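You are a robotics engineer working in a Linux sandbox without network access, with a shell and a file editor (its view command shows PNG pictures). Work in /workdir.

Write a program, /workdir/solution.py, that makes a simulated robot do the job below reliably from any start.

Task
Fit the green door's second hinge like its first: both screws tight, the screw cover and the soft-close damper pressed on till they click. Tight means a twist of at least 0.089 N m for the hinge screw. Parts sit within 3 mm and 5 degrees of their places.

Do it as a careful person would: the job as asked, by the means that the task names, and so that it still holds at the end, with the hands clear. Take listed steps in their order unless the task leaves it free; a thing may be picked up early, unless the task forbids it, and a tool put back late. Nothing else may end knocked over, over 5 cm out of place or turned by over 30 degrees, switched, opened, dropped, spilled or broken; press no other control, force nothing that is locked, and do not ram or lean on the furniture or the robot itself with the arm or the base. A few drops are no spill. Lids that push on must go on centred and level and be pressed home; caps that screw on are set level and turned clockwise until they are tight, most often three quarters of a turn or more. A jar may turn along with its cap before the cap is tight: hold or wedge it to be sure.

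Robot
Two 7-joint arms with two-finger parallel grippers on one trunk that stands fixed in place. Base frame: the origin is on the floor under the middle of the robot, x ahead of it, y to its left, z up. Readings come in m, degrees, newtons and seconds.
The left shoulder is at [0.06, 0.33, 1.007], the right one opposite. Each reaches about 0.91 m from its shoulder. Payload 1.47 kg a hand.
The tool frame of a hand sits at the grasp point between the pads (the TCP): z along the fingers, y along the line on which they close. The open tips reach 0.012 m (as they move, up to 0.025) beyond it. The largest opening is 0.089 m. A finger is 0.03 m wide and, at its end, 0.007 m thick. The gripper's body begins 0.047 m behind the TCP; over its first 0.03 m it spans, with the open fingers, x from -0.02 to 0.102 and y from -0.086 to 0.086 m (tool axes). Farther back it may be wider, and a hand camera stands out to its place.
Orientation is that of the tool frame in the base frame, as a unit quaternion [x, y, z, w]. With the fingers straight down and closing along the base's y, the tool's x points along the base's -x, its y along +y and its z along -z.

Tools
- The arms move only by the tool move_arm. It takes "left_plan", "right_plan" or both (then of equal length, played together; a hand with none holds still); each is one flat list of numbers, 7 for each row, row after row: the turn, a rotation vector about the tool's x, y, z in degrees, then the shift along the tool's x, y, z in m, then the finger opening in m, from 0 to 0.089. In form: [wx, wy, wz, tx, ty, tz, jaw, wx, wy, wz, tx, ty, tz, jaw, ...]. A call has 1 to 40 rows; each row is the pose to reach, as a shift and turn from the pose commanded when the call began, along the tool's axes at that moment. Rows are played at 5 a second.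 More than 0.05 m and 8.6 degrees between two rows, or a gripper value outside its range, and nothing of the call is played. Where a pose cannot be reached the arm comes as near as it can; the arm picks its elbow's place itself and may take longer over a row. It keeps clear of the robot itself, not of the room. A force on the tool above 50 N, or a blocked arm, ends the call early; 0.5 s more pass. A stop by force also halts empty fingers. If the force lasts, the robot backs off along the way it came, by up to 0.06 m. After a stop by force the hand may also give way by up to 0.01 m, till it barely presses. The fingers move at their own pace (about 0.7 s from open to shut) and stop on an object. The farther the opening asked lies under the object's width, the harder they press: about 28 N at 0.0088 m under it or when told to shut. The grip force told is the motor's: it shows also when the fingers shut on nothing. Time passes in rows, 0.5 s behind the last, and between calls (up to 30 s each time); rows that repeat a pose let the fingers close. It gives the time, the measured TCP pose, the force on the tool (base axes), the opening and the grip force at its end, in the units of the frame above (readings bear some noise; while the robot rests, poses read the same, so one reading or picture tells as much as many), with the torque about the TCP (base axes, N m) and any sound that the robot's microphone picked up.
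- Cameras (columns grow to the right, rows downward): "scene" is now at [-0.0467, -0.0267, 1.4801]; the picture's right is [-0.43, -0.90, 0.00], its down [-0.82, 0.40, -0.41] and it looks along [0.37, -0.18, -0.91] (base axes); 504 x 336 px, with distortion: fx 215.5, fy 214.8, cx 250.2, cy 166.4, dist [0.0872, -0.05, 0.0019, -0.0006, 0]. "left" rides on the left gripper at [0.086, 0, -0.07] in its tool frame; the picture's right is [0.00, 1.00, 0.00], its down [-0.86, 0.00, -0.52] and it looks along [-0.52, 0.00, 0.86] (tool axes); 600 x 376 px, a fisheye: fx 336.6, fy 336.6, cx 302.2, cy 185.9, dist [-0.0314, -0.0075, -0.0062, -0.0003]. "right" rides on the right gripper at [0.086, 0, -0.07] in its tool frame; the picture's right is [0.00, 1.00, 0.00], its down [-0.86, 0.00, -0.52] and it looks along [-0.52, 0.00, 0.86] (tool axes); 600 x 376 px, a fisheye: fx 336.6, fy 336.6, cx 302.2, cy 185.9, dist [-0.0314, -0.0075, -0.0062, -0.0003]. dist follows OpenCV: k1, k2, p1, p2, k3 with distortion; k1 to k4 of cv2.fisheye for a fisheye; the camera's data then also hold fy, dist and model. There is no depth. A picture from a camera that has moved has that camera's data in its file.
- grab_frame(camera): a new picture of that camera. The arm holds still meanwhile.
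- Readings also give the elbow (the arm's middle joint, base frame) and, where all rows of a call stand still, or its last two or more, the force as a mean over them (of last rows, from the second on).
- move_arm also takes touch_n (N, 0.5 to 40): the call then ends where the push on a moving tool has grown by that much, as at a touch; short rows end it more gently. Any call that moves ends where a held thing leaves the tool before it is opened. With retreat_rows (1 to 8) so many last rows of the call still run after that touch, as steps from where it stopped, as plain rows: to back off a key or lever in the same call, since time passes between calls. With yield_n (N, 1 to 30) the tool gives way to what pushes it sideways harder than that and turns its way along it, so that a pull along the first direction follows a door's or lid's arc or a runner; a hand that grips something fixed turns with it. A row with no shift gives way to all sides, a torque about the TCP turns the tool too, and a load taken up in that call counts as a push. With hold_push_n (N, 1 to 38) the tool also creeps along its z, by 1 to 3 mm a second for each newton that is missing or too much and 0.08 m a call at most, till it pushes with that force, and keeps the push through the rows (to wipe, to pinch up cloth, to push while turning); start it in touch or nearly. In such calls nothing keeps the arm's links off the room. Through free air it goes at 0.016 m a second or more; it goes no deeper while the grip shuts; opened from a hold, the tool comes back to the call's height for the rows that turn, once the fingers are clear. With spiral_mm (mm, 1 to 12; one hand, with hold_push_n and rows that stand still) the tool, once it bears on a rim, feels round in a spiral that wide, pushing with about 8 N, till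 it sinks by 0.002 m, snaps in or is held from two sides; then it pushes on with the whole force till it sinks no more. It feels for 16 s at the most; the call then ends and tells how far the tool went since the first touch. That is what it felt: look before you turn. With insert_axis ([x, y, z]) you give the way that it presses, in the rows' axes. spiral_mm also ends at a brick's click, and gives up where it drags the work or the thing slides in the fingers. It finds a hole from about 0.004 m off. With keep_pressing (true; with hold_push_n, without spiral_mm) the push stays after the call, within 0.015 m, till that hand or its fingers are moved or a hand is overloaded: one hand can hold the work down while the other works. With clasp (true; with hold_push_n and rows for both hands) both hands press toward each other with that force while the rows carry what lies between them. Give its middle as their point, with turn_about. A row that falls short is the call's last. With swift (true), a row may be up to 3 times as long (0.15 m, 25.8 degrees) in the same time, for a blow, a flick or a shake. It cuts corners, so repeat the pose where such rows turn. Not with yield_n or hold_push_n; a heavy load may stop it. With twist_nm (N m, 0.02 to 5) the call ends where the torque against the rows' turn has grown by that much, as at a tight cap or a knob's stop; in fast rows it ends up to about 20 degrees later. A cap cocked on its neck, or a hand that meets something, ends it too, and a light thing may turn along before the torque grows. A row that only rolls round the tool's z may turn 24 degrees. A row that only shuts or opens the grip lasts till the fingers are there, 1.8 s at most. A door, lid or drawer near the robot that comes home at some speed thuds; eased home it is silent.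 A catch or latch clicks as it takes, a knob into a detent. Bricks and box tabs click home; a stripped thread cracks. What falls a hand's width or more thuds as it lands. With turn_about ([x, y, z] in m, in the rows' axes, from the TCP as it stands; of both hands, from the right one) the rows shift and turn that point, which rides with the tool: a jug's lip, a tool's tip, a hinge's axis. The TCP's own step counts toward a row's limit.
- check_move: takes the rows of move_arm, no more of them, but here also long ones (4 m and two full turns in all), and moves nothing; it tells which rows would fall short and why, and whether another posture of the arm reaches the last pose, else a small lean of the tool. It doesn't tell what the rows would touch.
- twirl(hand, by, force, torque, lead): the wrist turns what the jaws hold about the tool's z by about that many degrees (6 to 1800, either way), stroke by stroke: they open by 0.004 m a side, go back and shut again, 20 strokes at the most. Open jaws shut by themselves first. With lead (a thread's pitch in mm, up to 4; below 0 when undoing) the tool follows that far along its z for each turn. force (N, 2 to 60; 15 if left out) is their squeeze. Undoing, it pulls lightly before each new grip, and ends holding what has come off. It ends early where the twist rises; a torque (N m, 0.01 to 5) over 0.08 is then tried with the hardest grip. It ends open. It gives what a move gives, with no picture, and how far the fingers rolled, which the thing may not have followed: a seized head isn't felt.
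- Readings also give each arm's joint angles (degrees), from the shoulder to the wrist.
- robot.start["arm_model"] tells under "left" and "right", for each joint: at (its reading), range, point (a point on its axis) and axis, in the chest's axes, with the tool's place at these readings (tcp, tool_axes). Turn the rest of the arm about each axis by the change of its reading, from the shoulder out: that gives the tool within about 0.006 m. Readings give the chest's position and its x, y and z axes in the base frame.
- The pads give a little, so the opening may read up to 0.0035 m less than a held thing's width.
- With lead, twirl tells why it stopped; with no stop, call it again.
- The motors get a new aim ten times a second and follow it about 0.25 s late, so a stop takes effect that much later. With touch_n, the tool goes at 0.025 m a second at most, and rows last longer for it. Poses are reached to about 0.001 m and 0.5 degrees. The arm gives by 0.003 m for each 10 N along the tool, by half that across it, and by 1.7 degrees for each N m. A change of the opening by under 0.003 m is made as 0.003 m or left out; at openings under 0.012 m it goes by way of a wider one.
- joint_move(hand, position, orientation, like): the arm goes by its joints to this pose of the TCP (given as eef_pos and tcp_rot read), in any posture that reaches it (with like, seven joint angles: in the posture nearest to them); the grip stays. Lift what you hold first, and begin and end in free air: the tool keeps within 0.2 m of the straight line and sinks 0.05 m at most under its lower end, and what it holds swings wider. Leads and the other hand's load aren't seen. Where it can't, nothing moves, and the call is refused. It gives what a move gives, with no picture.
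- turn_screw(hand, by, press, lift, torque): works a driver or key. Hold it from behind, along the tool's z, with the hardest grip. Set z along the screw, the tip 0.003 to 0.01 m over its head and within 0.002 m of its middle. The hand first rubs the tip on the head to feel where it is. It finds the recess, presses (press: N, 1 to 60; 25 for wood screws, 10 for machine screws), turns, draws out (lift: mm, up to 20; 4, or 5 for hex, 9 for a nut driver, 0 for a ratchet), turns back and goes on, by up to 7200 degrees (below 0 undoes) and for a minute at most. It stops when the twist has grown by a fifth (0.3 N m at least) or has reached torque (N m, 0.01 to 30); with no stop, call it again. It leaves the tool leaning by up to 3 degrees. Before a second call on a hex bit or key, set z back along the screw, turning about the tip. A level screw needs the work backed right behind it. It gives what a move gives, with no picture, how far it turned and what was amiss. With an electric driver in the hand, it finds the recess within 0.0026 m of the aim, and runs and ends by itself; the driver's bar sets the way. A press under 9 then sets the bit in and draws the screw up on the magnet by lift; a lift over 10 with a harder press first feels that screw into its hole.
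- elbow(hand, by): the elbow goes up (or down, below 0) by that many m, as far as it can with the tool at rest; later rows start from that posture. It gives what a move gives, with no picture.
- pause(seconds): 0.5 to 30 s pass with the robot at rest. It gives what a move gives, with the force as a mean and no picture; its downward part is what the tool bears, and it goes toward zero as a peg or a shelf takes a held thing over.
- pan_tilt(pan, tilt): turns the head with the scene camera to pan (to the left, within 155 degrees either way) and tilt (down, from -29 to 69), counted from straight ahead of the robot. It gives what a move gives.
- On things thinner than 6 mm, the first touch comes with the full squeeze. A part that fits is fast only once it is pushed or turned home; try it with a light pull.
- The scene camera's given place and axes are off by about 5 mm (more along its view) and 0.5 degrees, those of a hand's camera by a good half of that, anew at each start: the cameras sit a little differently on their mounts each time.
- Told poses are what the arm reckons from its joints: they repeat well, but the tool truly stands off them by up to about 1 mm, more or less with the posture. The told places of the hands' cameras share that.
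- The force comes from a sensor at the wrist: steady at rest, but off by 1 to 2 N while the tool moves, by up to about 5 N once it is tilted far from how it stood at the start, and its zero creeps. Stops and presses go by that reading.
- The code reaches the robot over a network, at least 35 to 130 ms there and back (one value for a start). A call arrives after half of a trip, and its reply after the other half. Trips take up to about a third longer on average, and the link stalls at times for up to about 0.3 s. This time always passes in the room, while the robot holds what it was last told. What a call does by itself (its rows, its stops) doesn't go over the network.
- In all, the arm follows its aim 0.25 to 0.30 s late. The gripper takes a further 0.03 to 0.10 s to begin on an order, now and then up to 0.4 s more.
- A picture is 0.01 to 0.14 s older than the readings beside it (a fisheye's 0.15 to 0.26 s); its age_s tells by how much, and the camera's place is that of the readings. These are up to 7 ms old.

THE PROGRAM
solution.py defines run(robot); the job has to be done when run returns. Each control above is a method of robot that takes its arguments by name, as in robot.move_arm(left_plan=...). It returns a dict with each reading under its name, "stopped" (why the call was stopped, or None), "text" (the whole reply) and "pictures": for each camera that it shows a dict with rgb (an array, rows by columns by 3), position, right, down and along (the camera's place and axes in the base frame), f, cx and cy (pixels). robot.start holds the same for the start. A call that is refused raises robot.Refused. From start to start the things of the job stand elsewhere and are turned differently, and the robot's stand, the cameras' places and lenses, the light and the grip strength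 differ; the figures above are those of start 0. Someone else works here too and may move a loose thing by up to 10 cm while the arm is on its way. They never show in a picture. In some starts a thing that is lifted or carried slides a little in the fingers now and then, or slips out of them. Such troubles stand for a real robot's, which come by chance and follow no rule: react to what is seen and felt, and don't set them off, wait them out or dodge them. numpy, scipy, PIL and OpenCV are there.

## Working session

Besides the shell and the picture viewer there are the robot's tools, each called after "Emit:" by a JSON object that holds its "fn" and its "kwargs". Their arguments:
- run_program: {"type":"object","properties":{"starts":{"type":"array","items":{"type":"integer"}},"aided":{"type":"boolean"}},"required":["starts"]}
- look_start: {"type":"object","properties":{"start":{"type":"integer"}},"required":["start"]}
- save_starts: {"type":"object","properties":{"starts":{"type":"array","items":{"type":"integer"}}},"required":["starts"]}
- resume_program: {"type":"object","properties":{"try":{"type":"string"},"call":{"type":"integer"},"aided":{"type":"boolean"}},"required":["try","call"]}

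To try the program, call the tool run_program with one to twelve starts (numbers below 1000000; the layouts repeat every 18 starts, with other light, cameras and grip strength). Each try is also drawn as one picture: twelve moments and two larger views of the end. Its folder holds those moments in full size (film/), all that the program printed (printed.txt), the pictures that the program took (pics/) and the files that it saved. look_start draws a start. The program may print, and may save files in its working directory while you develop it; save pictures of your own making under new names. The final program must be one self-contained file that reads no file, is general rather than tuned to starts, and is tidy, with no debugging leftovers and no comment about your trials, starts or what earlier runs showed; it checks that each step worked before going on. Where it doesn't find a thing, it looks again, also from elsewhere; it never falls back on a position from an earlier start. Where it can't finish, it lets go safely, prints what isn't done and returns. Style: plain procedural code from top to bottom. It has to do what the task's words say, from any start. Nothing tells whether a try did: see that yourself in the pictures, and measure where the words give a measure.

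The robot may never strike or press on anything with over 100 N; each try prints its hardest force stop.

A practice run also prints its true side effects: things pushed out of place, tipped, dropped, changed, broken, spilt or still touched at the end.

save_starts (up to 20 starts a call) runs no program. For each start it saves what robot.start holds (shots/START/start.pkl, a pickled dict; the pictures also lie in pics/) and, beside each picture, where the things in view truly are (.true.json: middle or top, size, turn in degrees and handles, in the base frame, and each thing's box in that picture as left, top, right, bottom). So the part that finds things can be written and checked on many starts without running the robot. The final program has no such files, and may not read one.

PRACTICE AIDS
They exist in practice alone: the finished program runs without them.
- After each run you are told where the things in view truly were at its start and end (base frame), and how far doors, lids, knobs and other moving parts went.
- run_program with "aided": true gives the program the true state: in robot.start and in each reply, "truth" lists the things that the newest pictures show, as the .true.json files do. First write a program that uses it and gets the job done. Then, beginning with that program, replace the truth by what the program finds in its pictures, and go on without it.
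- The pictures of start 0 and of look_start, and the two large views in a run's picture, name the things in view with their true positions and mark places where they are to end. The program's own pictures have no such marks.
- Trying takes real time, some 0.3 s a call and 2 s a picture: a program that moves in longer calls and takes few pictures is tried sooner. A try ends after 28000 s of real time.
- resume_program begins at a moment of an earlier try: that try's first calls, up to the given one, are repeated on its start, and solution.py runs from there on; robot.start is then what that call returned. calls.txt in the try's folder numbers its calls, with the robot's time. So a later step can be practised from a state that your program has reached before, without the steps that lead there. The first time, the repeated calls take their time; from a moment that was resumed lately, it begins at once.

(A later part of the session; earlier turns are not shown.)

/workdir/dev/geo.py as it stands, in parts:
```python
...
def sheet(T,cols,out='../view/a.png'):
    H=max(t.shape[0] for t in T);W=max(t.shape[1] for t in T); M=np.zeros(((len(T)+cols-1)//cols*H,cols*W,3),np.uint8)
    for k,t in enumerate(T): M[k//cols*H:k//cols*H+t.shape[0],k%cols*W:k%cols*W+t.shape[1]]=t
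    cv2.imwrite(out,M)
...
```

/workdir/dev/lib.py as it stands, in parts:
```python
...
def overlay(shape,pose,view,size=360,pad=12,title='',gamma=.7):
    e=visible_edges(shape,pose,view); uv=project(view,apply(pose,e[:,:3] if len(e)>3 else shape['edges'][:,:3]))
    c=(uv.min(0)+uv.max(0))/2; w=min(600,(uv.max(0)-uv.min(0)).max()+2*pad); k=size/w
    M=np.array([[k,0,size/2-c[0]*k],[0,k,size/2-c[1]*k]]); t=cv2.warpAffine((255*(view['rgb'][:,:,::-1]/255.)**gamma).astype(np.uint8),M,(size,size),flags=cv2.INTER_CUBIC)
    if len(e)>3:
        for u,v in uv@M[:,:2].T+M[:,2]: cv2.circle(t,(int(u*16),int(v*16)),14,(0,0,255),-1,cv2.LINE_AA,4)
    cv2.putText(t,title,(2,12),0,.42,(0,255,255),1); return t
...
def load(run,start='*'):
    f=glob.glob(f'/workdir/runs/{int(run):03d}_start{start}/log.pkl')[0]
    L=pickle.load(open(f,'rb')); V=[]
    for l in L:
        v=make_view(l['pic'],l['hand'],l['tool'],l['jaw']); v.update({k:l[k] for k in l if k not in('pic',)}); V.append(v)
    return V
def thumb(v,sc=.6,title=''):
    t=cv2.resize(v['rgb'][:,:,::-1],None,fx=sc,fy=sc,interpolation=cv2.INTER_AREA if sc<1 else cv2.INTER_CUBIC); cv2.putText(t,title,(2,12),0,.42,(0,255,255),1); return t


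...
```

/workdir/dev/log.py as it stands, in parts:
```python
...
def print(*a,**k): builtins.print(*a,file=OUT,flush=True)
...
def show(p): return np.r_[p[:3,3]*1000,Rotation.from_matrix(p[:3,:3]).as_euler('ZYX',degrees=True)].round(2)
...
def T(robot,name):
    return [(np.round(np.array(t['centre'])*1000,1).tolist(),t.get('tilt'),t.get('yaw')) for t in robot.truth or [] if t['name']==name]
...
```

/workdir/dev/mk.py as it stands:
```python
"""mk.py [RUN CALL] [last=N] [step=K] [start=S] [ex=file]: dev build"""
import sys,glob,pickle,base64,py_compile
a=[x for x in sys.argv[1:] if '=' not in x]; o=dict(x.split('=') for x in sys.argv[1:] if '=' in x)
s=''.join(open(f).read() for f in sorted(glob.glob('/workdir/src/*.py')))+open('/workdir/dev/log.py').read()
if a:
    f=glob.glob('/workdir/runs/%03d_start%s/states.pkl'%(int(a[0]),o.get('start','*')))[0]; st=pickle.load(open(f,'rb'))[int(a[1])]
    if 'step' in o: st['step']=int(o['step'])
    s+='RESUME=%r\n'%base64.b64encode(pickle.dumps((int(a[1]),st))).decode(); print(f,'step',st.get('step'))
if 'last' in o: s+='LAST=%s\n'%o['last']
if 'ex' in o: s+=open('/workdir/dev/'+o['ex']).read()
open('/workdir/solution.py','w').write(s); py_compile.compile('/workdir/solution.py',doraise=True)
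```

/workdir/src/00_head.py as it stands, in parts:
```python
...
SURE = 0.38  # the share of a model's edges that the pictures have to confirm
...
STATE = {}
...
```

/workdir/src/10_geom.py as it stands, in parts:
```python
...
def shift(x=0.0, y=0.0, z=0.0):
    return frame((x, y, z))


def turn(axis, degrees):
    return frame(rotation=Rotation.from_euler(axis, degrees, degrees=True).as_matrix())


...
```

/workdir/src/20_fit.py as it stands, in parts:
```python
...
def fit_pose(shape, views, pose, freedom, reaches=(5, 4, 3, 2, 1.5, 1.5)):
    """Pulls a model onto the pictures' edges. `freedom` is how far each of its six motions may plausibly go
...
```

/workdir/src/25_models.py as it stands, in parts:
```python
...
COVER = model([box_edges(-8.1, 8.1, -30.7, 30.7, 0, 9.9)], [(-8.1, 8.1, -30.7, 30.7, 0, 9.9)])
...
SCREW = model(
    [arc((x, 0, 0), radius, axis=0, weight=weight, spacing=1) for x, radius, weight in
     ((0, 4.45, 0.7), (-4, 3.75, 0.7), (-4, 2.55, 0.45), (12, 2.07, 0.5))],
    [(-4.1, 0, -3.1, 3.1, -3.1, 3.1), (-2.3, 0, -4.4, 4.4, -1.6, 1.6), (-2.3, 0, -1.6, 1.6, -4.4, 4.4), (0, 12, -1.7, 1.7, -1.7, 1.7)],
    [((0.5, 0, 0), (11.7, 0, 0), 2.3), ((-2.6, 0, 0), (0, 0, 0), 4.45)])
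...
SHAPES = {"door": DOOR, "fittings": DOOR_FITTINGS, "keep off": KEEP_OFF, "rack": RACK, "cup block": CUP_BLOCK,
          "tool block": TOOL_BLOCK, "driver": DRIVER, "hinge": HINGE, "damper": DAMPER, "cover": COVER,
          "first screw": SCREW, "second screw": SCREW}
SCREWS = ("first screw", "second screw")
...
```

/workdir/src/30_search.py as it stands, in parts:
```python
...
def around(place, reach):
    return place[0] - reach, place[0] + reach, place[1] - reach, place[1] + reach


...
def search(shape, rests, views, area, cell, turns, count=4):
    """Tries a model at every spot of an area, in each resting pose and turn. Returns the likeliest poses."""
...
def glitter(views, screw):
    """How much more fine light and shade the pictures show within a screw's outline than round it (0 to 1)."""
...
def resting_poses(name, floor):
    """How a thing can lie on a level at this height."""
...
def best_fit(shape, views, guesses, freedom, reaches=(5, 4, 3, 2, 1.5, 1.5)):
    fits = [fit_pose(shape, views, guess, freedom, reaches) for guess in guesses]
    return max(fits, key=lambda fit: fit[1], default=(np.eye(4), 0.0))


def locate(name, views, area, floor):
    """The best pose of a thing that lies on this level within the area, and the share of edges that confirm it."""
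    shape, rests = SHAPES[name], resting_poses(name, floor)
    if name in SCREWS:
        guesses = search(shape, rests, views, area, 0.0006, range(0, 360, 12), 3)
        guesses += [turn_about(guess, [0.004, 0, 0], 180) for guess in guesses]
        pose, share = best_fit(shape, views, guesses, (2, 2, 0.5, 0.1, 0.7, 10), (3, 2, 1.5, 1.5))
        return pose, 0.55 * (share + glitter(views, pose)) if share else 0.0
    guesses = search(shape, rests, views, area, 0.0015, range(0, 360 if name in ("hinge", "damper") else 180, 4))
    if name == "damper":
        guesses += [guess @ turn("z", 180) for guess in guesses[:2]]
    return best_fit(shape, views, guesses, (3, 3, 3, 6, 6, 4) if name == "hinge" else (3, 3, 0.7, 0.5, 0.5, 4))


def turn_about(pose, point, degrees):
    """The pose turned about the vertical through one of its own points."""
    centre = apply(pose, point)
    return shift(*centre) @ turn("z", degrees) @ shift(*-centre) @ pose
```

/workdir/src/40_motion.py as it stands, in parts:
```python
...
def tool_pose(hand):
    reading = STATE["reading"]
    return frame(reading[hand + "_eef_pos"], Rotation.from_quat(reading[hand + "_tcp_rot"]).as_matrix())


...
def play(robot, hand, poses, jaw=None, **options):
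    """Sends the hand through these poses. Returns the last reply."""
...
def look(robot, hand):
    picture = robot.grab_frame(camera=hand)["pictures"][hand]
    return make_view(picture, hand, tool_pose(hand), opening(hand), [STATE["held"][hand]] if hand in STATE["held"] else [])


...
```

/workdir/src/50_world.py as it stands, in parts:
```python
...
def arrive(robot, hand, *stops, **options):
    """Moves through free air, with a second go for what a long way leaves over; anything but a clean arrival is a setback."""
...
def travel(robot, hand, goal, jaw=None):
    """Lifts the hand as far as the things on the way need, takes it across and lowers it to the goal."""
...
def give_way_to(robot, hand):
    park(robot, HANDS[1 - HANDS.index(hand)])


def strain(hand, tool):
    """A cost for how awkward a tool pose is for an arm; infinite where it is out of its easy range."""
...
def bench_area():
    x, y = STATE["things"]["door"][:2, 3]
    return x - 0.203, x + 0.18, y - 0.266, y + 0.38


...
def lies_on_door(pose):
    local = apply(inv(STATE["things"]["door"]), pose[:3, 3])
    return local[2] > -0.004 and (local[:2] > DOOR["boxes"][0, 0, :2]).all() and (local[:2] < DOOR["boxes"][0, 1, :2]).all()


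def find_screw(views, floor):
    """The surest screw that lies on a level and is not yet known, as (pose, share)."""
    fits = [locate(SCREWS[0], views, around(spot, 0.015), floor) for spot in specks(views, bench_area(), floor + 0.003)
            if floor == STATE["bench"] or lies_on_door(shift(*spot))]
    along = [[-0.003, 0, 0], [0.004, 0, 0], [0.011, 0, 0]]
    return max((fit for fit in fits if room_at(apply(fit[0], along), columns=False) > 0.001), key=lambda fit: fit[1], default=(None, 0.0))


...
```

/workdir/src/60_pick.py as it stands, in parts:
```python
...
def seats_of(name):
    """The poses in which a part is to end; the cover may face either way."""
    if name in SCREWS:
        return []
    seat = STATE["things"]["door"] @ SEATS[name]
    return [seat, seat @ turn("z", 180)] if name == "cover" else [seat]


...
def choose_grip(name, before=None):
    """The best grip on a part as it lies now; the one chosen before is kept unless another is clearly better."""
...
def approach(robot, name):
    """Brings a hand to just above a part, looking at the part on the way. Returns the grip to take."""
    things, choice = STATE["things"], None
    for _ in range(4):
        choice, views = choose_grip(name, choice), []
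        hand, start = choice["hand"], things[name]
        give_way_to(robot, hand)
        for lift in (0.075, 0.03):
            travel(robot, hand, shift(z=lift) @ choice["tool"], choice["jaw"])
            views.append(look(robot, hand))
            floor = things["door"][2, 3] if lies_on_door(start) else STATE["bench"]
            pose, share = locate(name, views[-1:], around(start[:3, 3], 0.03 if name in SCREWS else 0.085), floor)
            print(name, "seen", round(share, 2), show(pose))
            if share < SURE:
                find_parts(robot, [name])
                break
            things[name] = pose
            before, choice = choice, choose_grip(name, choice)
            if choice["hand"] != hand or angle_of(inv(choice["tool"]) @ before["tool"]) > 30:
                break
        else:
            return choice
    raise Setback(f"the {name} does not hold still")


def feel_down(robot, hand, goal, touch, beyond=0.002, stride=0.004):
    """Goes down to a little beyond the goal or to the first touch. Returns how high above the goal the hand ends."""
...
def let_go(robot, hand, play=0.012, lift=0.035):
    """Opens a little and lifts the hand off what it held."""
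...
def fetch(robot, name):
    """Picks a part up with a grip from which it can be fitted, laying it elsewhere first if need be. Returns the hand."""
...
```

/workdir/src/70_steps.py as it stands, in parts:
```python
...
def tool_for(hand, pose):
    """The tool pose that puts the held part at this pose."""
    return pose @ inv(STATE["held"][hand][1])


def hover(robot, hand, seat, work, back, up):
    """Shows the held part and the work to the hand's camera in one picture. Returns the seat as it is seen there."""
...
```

Emit:
{"fn": "resume_program", "kwargs": {"try": "032_start0", "call": 153, "aided": true}}

```text
start 0: the program ran to its end; ended at 449 s after 6 calls; force stops 0; side effects: dh block power is still touched; picture: runs/033_start0/film.png
truly, at the start (base frame, m): loose cup hinge middle [0.297, -0.238, 0.752], turned -15.0 degrees; hinge screw middle [0.351, -0.068, 0.743], turned -113.0 degrees; hinge screw middle [0.357, -0.134, 0.743], turned -34.0 degrees; hinge screw cover middle [0.274, -0.059, 0.745], turned 12.0 degrees; soft-close damper middle [0.282, 0.062, 0.751], turned 137.0 degrees; electric cross screwdriver middle [0.469, -0.235, 0.899], turned -91.0 degrees; way bar (green end pushed in: it drives in; red: o middle [0.464, -0.235, 0.848], slid to 0.005 (shut -0.005, open 0.005); electric cross screwdriver shaft middle [0.47, -0.235, 0.795], turned to 0.0 degrees (shut 0.0, open 360.0); tool block middle [0.47, -0.235, 0.775], turned -91.0 degrees; hinge leaflet middle [0.709, -0.015, 0.873], turned -90.0 degrees; handover label middle [0.433, 0.335, 0.8], turned -90.0 degrees; label feeder middle [0.473, 0.335, 0.77], turned -90.0 degrees
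truly, at the end (base frame, m): loose cup hinge middle [0.388, -0.055, 0.767], turned -90.0 degrees; hinge screw middle [0.424, -0.033, 0.767], turned 102.0 degrees; hinge screw middle [0.424, -0.077, 0.76], turned 151.0 degrees; hinge screw cover middle [0.274, -0.059, 0.745], turned 12.0 degrees; soft-close damper middle [0.282, 0.062, 0.751], turned 137.0 degrees; electric cross screwdriver middle [0.422, -0.077, 0.918], turned -101.0 degrees; way bar (green end pushed in: it drives in; red: o middle [0.418, -0.076, 0.867], slid to 0.005 (shut -0.005, open 0.005); electric cross screwdriver shaft middle [0.423, -0.077, 0.814], turned to -1373.6 degrees (shut 0.0, open 360.0); tool block middle [0.469, -0.235, 0.775], turned -91.0 degrees; hinge leaflet middle [0.709, -0.015, 0.873], turned -90.0 degrees; handover box right front ear middle [0.277, 0.508, 0.741], turned to -0.0 degrees (shut 90.0, open 0.0); handover box front wall middle [0.276, 0.61, 0.741], turned to 0.0 degrees (shut 90.0, open 0.0); handover box right outer wall middle [0.357, 0.497, 0.741], turned to -0.0 degrees (shut 90.0, open 0.0); handover box right wall top middle [0.357, 0.464, 0.741], turned to -0.0 degrees (shut 90.0, open 0.0); handover box right inner wall middle [0.357, 0.432, 0.741], turned to -0.0 degrees (shut 90.0, open 0.0); handover box middle [0.357, 0.61, 0.741], turned -90.0 degrees
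truly, parts that move: way bar (green end pushed in: it drives in; red: o slides from -5 (shut) to 5 (open) mm: 5 at the start, 5 to 5 on the way, 5 at the end; electric cross screwdriver shaft turns from 0 (shut) to 360 (open) degrees: 0 at the start, -1378.6 to 0 on the way, -1373.6 at the end; handover box right front ear turns from 90 (shut) to 0 (open) degrees: -0 at the start, -0 to -0 on the way, -0 at the end; handover box front wall turns from 90 (shut) to 0 (open) degrees: 0 at the start, 0 to 0 on the way, 0 at the end; handover box right outer wall turns from 90 (shut) to 0 (open) degrees: -0 at the start, -0 to -0 on the way, -0 at the end; handover box right wall top turns from 90 (shut) to 0 (open) degrees: -0 at the start, -0 to -0 on the way, -0 at the end; handover box right inner wall turns from 90 (shut) to 0 (open) degrees: -0 at the start, -0 to -0 on the way, -0 at the end; handover box right back ear turns from 90 (shut) to 0 (open) degrees: 0 at the start, 0 to 0 on the way, 0 at the end
== end at call 159 t 448.6
```

```bash
cd /workdir; cut -c1-400 runs/033_start0/trace.txt
```

```text
#154 t444 turn_screw r {'by': 3600, 'press': 20, 'lift': 4} p[422.  -77.5 944.1] f1 tilt0.4 F[ 1.   0.4 -5. ] T[0.01 0.06 0.05] jaw41.9 g28 the twist has grown
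     {'heard': 'click', 'turned': 0.0}
t: 443.6
left_eef_pos: [0.2507, 0.5206, 1.099]
left_tcp_rot: [0.925, 0.381, 0.0, 0.001]
left_force: [0.1, 0.0, 0.3]
left_wrist_torque: [0.0, 0.01, -0.02]
left_gripper_width: 0.02
left_grip_force: 0.1
left_joint angles: [-94.2, -49.1, 28.3, 128.2, 21.2, 96.7, -27.3]
left_elbow: [0.0988, 0.141, 1.2339]
right_eef_pos: [0.422, -0.0775, 0.9441]
right_tcp_rot: [1.0, 0.006, 0.003, -0.001]
right_force: [1.0, 0.4, -5.0]
right_wrist_torque: [0.01, 0.06, 0.05]
right_gripper_width: 0.0419
right_grip_force: 27.7
right_joint angles: [40.6, -4.1, -5.5, 125.5, -0.6, 58.3, 34.7]
right_elbow: [0.087, -0.314, 1.3029]
chest position: [0.0001, -0.0001, 1.007]
chest axes: [[1.0, 0.0, -0.0001], [0.0, 1.0, 0.0], [0.0001, 0.0, 1.0]]
head pan, tilt: [-25.8, 65.6]
heard: click
turned: 0.0
stopped: the twist has grown
[([424.0, -33.0, 767.0], 0, 102.0), ([424.0, -77.0, 760.0], 0, 153.0)]
#155 t445 pause r {'seconds': 1} p[422.2 -77.4 944.2] f1 tilt0.3 F[ 1.   0.3 -5.1] T[0.   0.09 0.04] jaw41.9 g27 
#156 t447 r {'hold_push_n': 3} p[422.7 -77.4 944.4] f-5 tilt0.2 F[0.5 0.  0.4] T[0.04 0.07 0.13] jaw41.9 g28 
#157 pic 0 right 
[([424.0, -33.0, 767.0], 0, 102.0), ([424.0, -77.0, 760.0], 0, 152.0)] [([423.0, -77.0, 814.0], None, None)]
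#158 t449 r {'hold_push_n': 3} p[422.4 -77.1 944.3] f-11 tilt0.3 F[ 0.7  0.3 -1.7] T[0.01 0.   0.26] jaw41.9 g28 
#159 pic 1 right 
[([424.0, -33.0, 767.0], 0, 102.0), ([424.0, -77.0, 760.0], 0, 151.0)] [([423.0, -77.0, 814.0], None, None)]
== end at call 159 t 448.6
```

```bash
cd /workdir
cat > dev/ex6.py <<'E'
def AFTER(robot):
    name="cover"
    hand = fetch(robot, name)
    seat = min(seats_of(name), key=lambda seat: strain(hand, tool_for(hand, seat)))
    seat = hover(robot, hand, seat, "hinge", 0.02, 0.025)
    print(show(seat))
    goal=tool_for(hand,seat)
    arrive(robot, hand, shift(z=0.009) @ goal, rest=2)
    print(feel_down(robot,hand,goal,2.5,stride=0.002))
    look(robot,hand); print(T(robot,"hinge screw cover"))
    for f in (8,14,20):
        r=play(robot,hand,[STATE["aim"][hand]]*8,hold_push_n=f)
        print(tool_pose(hand)[2,3]-goal[2,3])
        if r.get("heard"): break
    look(robot,hand); print(T(robot,"hinge screw cover"))
    let_go(robot,hand)
    look(robot,hand); print(T(robot,"hinge screw cover"))
E
python3 dev/mk.py 32 167 ex=ex6.py
```

```text
/workdir/runs/032_start0/states.pkl step 6
```

Emit:
{"fn": "resume_program", "kwargs": {"try": "032_start0", "call": 167, "aided": true}}

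```text
start 0: the program ran to its end; ended at 574 s after 30 calls; force stops 0; side effects: none; picture: runs/034_start0/film.png
truly, at the start (base frame, m): loose cup hinge middle [0.297, -0.238, 0.752], turned -15.0 degrees; hinge screw middle [0.351, -0.068, 0.743], turned -113.0 degrees; hinge screw middle [0.357, -0.134, 0.743], turned -34.0 degrees; hinge screw cover middle [0.274, -0.059, 0.745], turned 12.0 degrees; soft-close damper middle [0.282, 0.062, 0.751], turned 137.0 degrees; electric cross screwdriver middle [0.469, -0.235, 0.899], turned -91.0 degrees; way bar (green end pushed in: it drives in; red: o middle [0.464, -0.235, 0.848], slid to 0.005 (shut -0.005, open 0.005); electric cross screwdriver shaft middle [0.47, -0.235, 0.795], turned to 0.0 degrees (shut 0.0, open 360.0); tool block middle [0.47, -0.235, 0.775], turned -91.0 degrees; hinge leaflet middle [0.709, -0.015, 0.873], turned -90.0 degrees; handover label middle [0.433, 0.335, 0.8], turned -90.0 degrees; label feeder middle [0.473, 0.335, 0.77], turned -90.0 degrees
truly, at the end (base frame, m): loose cup hinge middle [0.388, -0.055, 0.767], turned -90.0 degrees; hinge screw middle [0.424, -0.032, 0.76], turned 155.0 degrees; hinge screw middle [0.424, -0.077, 0.76], turned 153.0 degrees; hinge screw cover middle [0.274, -0.059, 0.745], turned 12.0 degrees; soft-close damper middle [0.282, 0.062, 0.751], turned 137.0 degrees; handover label middle [0.433, 0.335, 0.8], turned -90.0 degrees; label feeder middle [0.473, 0.335, 0.77], turned -90.0 degrees; handover box right inner wall middle [0.357, 0.432, 0.741], turned to -0.0 degrees (shut 90.0, open 0.0); handover box right wall top middle [0.357, 0.464, 0.741], turned to -0.0 degrees (shut 90.0, open 0.0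); handover box right outer wall middle [0.357, 0.497, 0.741], turned to -0.0 degrees (shut 90.0, open 0.0); handover box right front ear middle [0.277, 0.508, 0.741], turned to -0.0 degrees (shut 90.0, open 0.0); electric cross screwdriver middle [0.467, -0.233, 0.899], turned -90.0 degrees; way bar (green end pushed in: it drives in; red: o middle [0.463, -0.234, 0.848], slid to 0.005 (shut -0.005, open 0.005); handover box right back ear middle [0.437, 0.508, 0.741], turned to 0.0 degrees (shut 90.0, open 0.0); electric cross screwdriver shaft middle [0.469, -0.235, 0.795], turned to -2822.6 degrees (shut 0.0, open 360.0); hinge leaflet middle [0.709, -0.015, 0.873], turned -90.0 degrees
truly, parts that move: way bar (green end pushed in: it drives in; red: o slides from -5 (shut) to 5 (open) mm: 5 at the start, 5 to 5 on the way, 5 at the end; electric cross screwdriver shaft turns from 0 (shut) to 360 (open) degrees: 0 at the start, -2822.6 to 0 on the way, -2822.6 at the end; handover box right front ear turns from 90 (shut) to 0 (open) degrees: -0 at the start, -0 to -0 on the way, -0 at the end; handover box front wall turns from 90 (shut) to 0 (open) degrees: 0 at the start, 0 to 0 on the way, 0 at the end; handover box right outer wall turns from 90 (shut) to 0 (open) degrees: -0 at the start, -0 to -0 on the way, -0 at the end; handover box right wall top turns from 90 (shut) to 0 (open) degrees: -0 at the start, -0 to -0 on the way, -0 at the end; handover box right inner wall turns from 90 (shut) to 0 (open) degrees: -0 at the start, -0 to -0 on the way, -0 at the end; handover box right back ear turns from 90 (shut) to 0 (open) degrees: 0 at the start, 0 to 0 on the way, 0 at the end
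line 974, in take
    choice = approach(robot, name)
  File "solution.py", line 953, in approach
    raise Setback(f"the {name} does not hold still")
<run_path>.Setback: the cover does not hold still

== end at call 197 t 574.1
```

```bash
cd /workdir; cut -c1-200 runs/034_start0/trace.txt
```

```text
#168 t489 r  p[273.4 -58.2 836.2] f102 tilt0.3 F[ 0.3 -0.1  0.4] T[0.03 0.03 0.  ] jaw75.6 g0 
#169 pic 0 right 
cover seen 0.58 [199.85 -50.18 739.66  -0.01   0.13  -0.01]
#170 t491 r  p[273.4 -58.3 836.2] f102 tilt0.3 F[ 0.2 -0.1  0.5] T[ 0.03  0.02 -0.01] jaw75.6 g0 
#171 t495 r  p[200.6 -50.5 836.6] f-0 tilt0.2 F[0.6 0.  0.3] T[ 0.02  0.08 -0.01] jaw75.6 g0 
#172 pic 1 right 
cover seen 0.33 [202.38 -92.22 739.43   0.07   0.02  -0.01]
#173 t497 r  p[200.5 -50.1 919.6] f-0 tilt0.0 F[0.6 0.1 0.5] T[-0.01  0.07 -0.02] jaw75.6 g0 
#174 t502 r  p[ 304.6 -184.6  920.4] f155 tilt0.1 F[ 0.6 -0.1  0.5] T[ 0.03  0.07 -0.02] jaw88.4 g0 
#175 pic 2 right 
#176 t505 r  p[304.1  45.8 919.1] f180 tilt0.3 F[0.3 0.  0.4] T[0.01 0.03 0.  ] jaw88.4 g0 
#177 pic 3 right 
#178 t513 r  p[ 250.3 -520.  1100.5] f-45 tilt0.3 F[0.3 0.  0.5] T[ 0.01  0.03 -0.01] jaw88.4 g0 
#179 t522 l  p[ 305.5 -114.3  920.3] f-180 tilt0.2 F[0.1 0.  0.3] T[ 0.    0.01 -0.02] jaw88.7 g0 
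#180 pic 4 left 
#181 t524 l  p[304.7 145.3 919.6] f-165 tilt0.2 F[ 0.1 -0.3  0.4] T[ 0.04  0.   -0.01] jaw88.7 g0 
#182 pic 5 left 
found cover 0.65 [273.86 -58.61 739.98 102.22   0.16   0.13]
#183 t533 l  p[ 250.6  520.2 1099.3] f45 tilt0.3 F[ 0.2 -0.3  0.4] T[ 0.05  0.02 -0.01] jaw88.7 g0 
#184 t540 r  p[275.  -58.5 838.2] f102 tilt0.3 F[0.6 0.  0.5] T[-0.01  0.06  0.  ] jaw75.6 g0 
#185 pic 6 right 
cover seen 0.59 [200.34 -50.9  739.41   0.04  -0.02   0.  ]
#186 t545 r  p[200.3 -50.6 836.5] f-0 tilt0.2 F[0.6 0.  0.4] T[ 0.01  0.07 -0.01] jaw75.6 g0 
#187 pic 7 right 
cover seen 0.35 [209.06 -92.41 739.39   0.11   0.01  -0.02]
#188 t547 r  p[200.3 -50.7 920. ] f-0 tilt0.2 F[ 0.4 -0.4  0.4] T[ 0.06  0.02 -0.02] jaw75.6 g0 
#189 t553 r  p[ 304.6 -184.2  919.9] f155 tilt0.1 F[0.4 0.1 0.4] T[-0.02  0.04  0.  ] jaw88.4 g0 
#190 pic 8 right 
#191 t555 r  p[304.   45.7 920.2] f180 tilt0.1 F[0.2 0.1 0.5] T[-0.01  0.01 -0.02] jaw88.4 g0 
#192 pic 9 right 
#193 t563 r  p[ 250.2 -519.8 1100.5] f-45 tilt0.1 F[ 0.6 -0.4  0.4] T[ 0.05  0.07 -0.01] jaw88.4 g0 
#194 t572 l  p[ 304.3 -114.7  919.3] f180 tilt0.0 F[ 0.1 -0.1  0.3] T[ 0.02  0.   -0.02] jaw88.7 g0 
#195 pic 10 left 
#196 t574 l  p[303.4 145.3 919.2] f-165 tilt0.3 F[ 0.2 -0.2  0.3] T[ 0.04  0.02 -0.02] jaw88.7 g0 
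#197 pic 11 left 
found cover 0.67 [273.85 -58.45 739.79 102.1    0.    -0.02]
Traceback (most recent call last):
  File "solution.py", line 1318, in run
    if AFTER: AFTER(robot)
              ~~~~~^^^^^^^
  File "solution.py", line 1327, in AFTER
    hand = fetch(robot, name)
  File "solution.py", line 1029, in fetch
    choice = take(robot, name)
  File "solution.py", line 974, in take
    choice = approach(robot, name)
  File "solution.py", line 953, in approach
    raise Setback(f"the {name} does not hold still")
<run_path>.Setback: the cover does not hold still

line 974, in take
    choice = approach(robot, name)
  File "solution.py", line 953, in approach
    raise Setback(f"the {name} does not hold still")
<run_path>.Setback: the cover does not hold still

== end at call 197 t 574.1
```

```bash
cd /workdir/dev; cat > r1.py <<'E'
from lib import *
V=load(34,0); v=V[0]; STATE.update(v['state'])
p,s=fit_pose(COVER,[v],STATE['things']['cover'],(3,3,.7,.5,.5,4)); print(show(p),s)
q,s2=locate('cover',[v],around(p[:3,3],.085),.74); print(show(q),s2)
sheet([thumb(v,1),overlay(COVER,p,v,376),overlay(COVER,q,v,376)],3)
E
python3 r1.py
```

```text
[273.78 -58.33 739.69 102.18   0.14  -0.02] 0.6178186581232923
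[200.04 -50.05 740.15   0.     0.11  -0.01] 0.5903244511628231
```

View /workdir/view/a.png

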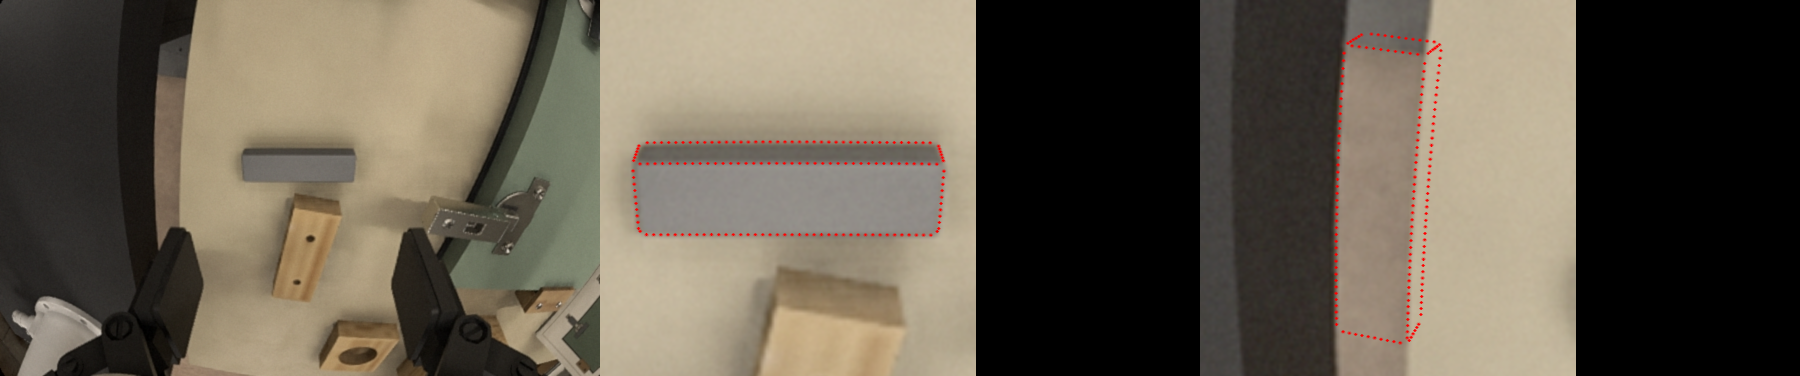

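```bash
cd /workdir; python3 - <<'E'
p='src/30_search.py'; s=open(p).read()
a=s.index('def locate('); b=s.index('def turn_about')
s=s[:a]+'''def best_lie(name, views, guesses):
    """The best fit of a lying thing from these guesses, and how sure it is."""
    if name in SCREWS:
        pose, share = best_fit(SCREW, views, guesses, (2, 2, 0.5, 0.1, 0.7, 10), (3, 2, 1.5, 1.5))
        return pose, 0.55 * (share + glitter(views, pose)) if share else 0.0
    return best_fit(SHAPES[name], views, guesses, (3, 3, 3, 6, 6, 4) if name == "hinge" else (3, 3, 0.7, 0.5, 0.5, 4))


def locate(name, views, area, floor):
    """The best pose of a thing that lies on this level within the area, and how sure it is."""
    shape, rests = SHAPES[name], resting_poses(name, floor)
    if name in SCREWS:
        guesses = search(shape, rests, views, area, 0.0006, range(0, 360, 12), 3)
        guesses += [turn_about(guess, [0.004, 0, 0], 180) for guess in guesses]
    else:
        guesses = search(shape, rests, views, area, 0.0015, range(0, 360 if name in ("hinge", "damper") else 180, 4))
        guesses += [guess @ turn("z", 180) for guess in guesses[:2] if name == "damper"]
    return best_lie(name, views, guesses)


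'''+s[b:]
open(p,'w').write(s)
p='src/50_world.py'; s=open(p).read()
s=s.replace('''def find_screw(views, floor):''','''def see_loose(name, view):
    """Measures a loose part again, where it was or nearby. Returns its pose and how sure that is."""
    start = STATE["things"][name]
    area = np.array(around(start[:3, 3], 0.03 if name in SCREWS else 0.085))
    area[0] = max(area[0], min(bench_area()[0], start[0, 3] - 0.01))
    floor = STATE["things"]["door"][2, 3] if lies_on_door(start) else STATE["bench"]
    fits = [best_lie(name, [view], [start]), locate(name, [view], area, floor)]
    return max(fits, key=lambda fit: fit[1] - 0.1 * (fits[0][1] > SURE and np.linalg.norm(fit[0][:3, 3] - start[:3, 3]) > 0.015))


def find_screw(views, floor):''')
open(p,'w').write(s)
p='src/60_pick.py'; s=open(p).read()
a=s.index('        choice, views = choose_grip'); b=s.index('            print(name, "seen"')
s=s[:a]+'''        choice = choose_grip(name, choice)
        hand = choice["hand"]
        give_way_to(robot, hand)
        for lift in (0.075, 0.03):
            travel(robot, hand, shift(z=lift) @ choice["tool"], choice["jaw"])
            pose, share = see_loose(name, look(robot, hand))
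'''+s[b:]
open(p,'w').write(s)
E
python3 dev/mk.py 32 167 ex=ex6.py
```

```text
/workdir/runs/032_start0/states.pkl step 6
```

Emit:
{"fn": "resume_program", "kwargs": {"try": "032_start0", "call": 167, "aided": true}}

```text
start 0: the program ran to its end; ended at 517 s after 22 calls; force stops 0; side effects: none; picture: runs/035_start0/film.png
truly, at the start (base frame, m): loose cup hinge middle [0.297, -0.238, 0.752], turned -15.0 degrees; hinge screw middle [0.351, -0.068, 0.743], turned -113.0 degrees; hinge screw middle [0.357, -0.134, 0.743], turned -34.0 degrees; hinge screw cover middle [0.274, -0.059, 0.745], turned 12.0 degrees; soft-close damper middle [0.282, 0.062, 0.751], turned 137.0 degrees; electric cross screwdriver middle [0.469, -0.235, 0.899], turned -91.0 degrees; way bar (green end pushed in: it drives in; red: o middle [0.464, -0.235, 0.848], slid to 0.005 (shut -0.005, open 0.005); electric cross screwdriver shaft middle [0.47, -0.235, 0.795], turned to 0.0 degrees (shut 0.0, open 360.0); tool block middle [0.47, -0.235, 0.775], turned -91.0 degrees; hinge leaflet middle [0.709, -0.015, 0.873], turned -90.0 degrees; handover label middle [0.433, 0.335, 0.8], turned -90.0 degrees; label feeder middle [0.473, 0.335, 0.77], turned -90.0 degrees
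truly, at the end (base frame, m): loose cup hinge middle [0.388, -0.055, 0.767], turned -90.0 degrees; hinge screw cover middle [0.424, -0.055, 0.769], turned -90.0 degrees; soft-close damper middle [0.282, 0.062, 0.751], turned 137.0 degrees; way bar (green end pushed in: it drives in; red: o middle [0.463, -0.234, 0.848], slid to 0.005 (shut -0.005, open 0.005); electric cross screwdriver shaft middle [0.469, -0.235, 0.795], turned to -2822.6 degrees (shut 0.0, open 360.0); tool block middle [0.47, -0.235, 0.775], turned -91.0 degrees; electric cross screwdriver middle [0.467, -0.233, 0.899], turned -90.0 degrees; hinge leaflet middle [0.709, -0.015, 0.873], turned -90.0 degrees; handover box right front ear middle [0.277, 0.508, 0.741], turned to -0.0 degrees (shut 90.0, open 0.0); handover box front wall middle [0.276, 0.61, 0.741], turned to 0.0 degrees (shut 90.0, open 0.0); handover box right outer wall middle [0.357, 0.497, 0.741], turned to -0.0 degrees (shut 90.0, open 0.0); handover box right wall top middle [0.357, 0.464, 0.741], turned to -0.0 degrees (shut 90.0, open 0.0); handover box right inner wall middle [0.357, 0.432, 0.741], turned to -0.0 degrees (shut 90.0, open 0.0); handover box middle [0.357, 0.61, 0.741], turned -90.0 degrees; handover label middle [0.433, 0.335, 0.8], turned -90.0 degrees; label feeder middle [0.473, 0.335, 0.77], turned -90.0 degrees
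truly, parts that move: way bar (green end pushed in: it drives in; red: o slides from -5 (shut) to 5 (open) mm: 5 at the start, 5 to 5 on the way, 5 at the end; electric cross screwdriver shaft turns from 0 (shut) to 360 (open) degrees: 0 at the start, -2822.6 to 0 on the way, -2822.6 at the end; handover box right front ear turns from 90 (shut) to 0 (open) degrees: -0 at the start, -0 to -0 on the way, -0 at the end; handover box front wall turns from 90 (shut) to 0 (open) degrees: 0 at the start, 0 to 0 on the way, 0 at the end; handover box right outer wall turns from 90 (shut) to 0 (open) degrees: -0 at the start, -0 to -0 on the way, -0 at the end; handover box right wall top turns from 90 (shut) to 0 (open) degrees: -0 at the start, -0 to -0 on the way, -0 at the end; handover box right inner wall turns from 90 (shut) to 0 (open) degrees: -0 at the start, -0 to -0 on the way, -0 at the end
== end at call 189 t 517.0
```

```bash
cd /workdir; cut -c1-200 runs/035_start0/trace.txt
```

```text
#168 t489 r  p[274.  -58.3 835.9] f102 tilt0.2 F[ 0.6 -0.1  0.4] T[0.03 0.07 0.01] jaw75.6 g0 
#169 pic 0 right 
cover seen 0.62 [273.92 -58.38 739.69 101.95   0.13  -0.02]
#170 t492 r  p[273.8 -58.4 791.4] f102 tilt0.2 F[ 0.4 -0.3  0.3] T[ 0.05  0.04 -0.01] jaw75.6 g0 
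#171 pic 1 right 
cover seen 0.64 [273.81 -58.36 739.91 101.92   0.29   0.01]
#172 t493 r  p[273.6 -58.5 782. ] f102 tilt0.2 F[0.5 0.  0.4] T[ 0.02  0.06 -0.01] jaw75.6 g0 
#173 t495 r {'touch_n': 2.5} p[273.8 -58.3 762.2] f102 tilt0.2 F[0.7 0.2 0.7] T[-0.03  0.09 -0.01] jaw75.6 g0 
#174 t496 r  p[273.8 -58.4 762.3] f102 tilt0.2 F[0.7 0.1 0.6] T[-0.02  0.1  -0.01] jaw61.9 g28 
#175 t498 r  p[274.1 -58.1 773.8] f102 tilt0.2 F[ 0.3 -0.1  0.3] T[ 0.03  0.02 -0.01] jaw61.9 g27 
#176 t502 r  p[404.  -54.6 810.8] f0 tilt0.3 F[ 0.5 -0.2  0.5] T[ 0.06  0.05 -0.01] jaw61.9 g29 
#177 pic 2 right 
held cover 0.66 [-0.25 -0.   -0.16  0.07  1.42  0.08]
fixed hinge 0.56 [-0.51 -0.64  0.12  0.12  0.   -0.  ]
[423.36 -55.3  763.37   0.15  -0.     0.03]
#178 t503 r  p[422.6 -55.3 794.8] f0 tilt1.3 F[0.5 0.2 0.3] T[-0.01  0.06 -0.02] jaw61.9 g28 
#179 t505 r {'touch_n': 2.5} p[423.8 -55.2 788.5] f0 tilt1.3 F[ 0.3 -0.1  1. ] T[0.03 0.04 0.  ] jaw61.9 g27 stopped in row 6 (right hand): TOUCH
#180 t506 r {'touch_n': 2.5} p[423.6 -55.  788.5] f0 tilt1.3 F[ 0.4 -0.5  1. ] T[0.03 0.05 0.01] jaw61.9 g27 stopped in row 3 (right hand): TOUCH
0.0024277266420967836
#181 pic 3 right 
[([423.0, -55.0, 771.0], 1, -90.0)]
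#182 t509 r {'hold_push_n': 8} p[423.9 -55.1 787.6] f0 tilt1.8 F[-0.6 -0.8  6.6] T[ 0.02  0.18 -0.01] jaw61.9 g28 
0.0015277266420967717
#183 t511 r {'hold_push_n': 14} p[424.1 -55.  787.3] f-0 tilt2.0 F[-2.4 -3.7 14.5] T[-0.03  0.19  0.  ] jaw61.9 g28 
0.0012277266420968047
#184 t513 r {'hold_push_n': 20} p[423.5 -55.3 786.3] f0 tilt1.5 F[-6.5 -6.3 20.5] T[-0.11  0.32  0.  ] jaw61.9 g28 
     {'heard': 'snap'}
0.00022772664209680382
#185 pic 4 right 
[([424.0, -55.0, 769.0], 1, -90.0)]
#186 t515 r  p[423.4 -55.4 786.3] f-0 tilt1.4 F[0.4 0.  0.5] T[ 0.02  0.04 -0.01] jaw73.3 g0 
#187 t516 r  p[423.3 -55.1 812.8] f0 tilt1.5 F[ 0.7 -0.1  0.2] T[ 0.02  0.08 -0.01] jaw73.3 g0 
#188 t517 r  p[423.6 -55.8 821.4] f-0 tilt1.4 F[ 0.5 -0.1  0.5] T[ 0.03  0.04 -0.02] jaw73.3 g0 
#189 pic 5 right 
[([424.0, -55.0, 769.0], 0, -90.0)]
== end at call 189 t 517.0
```

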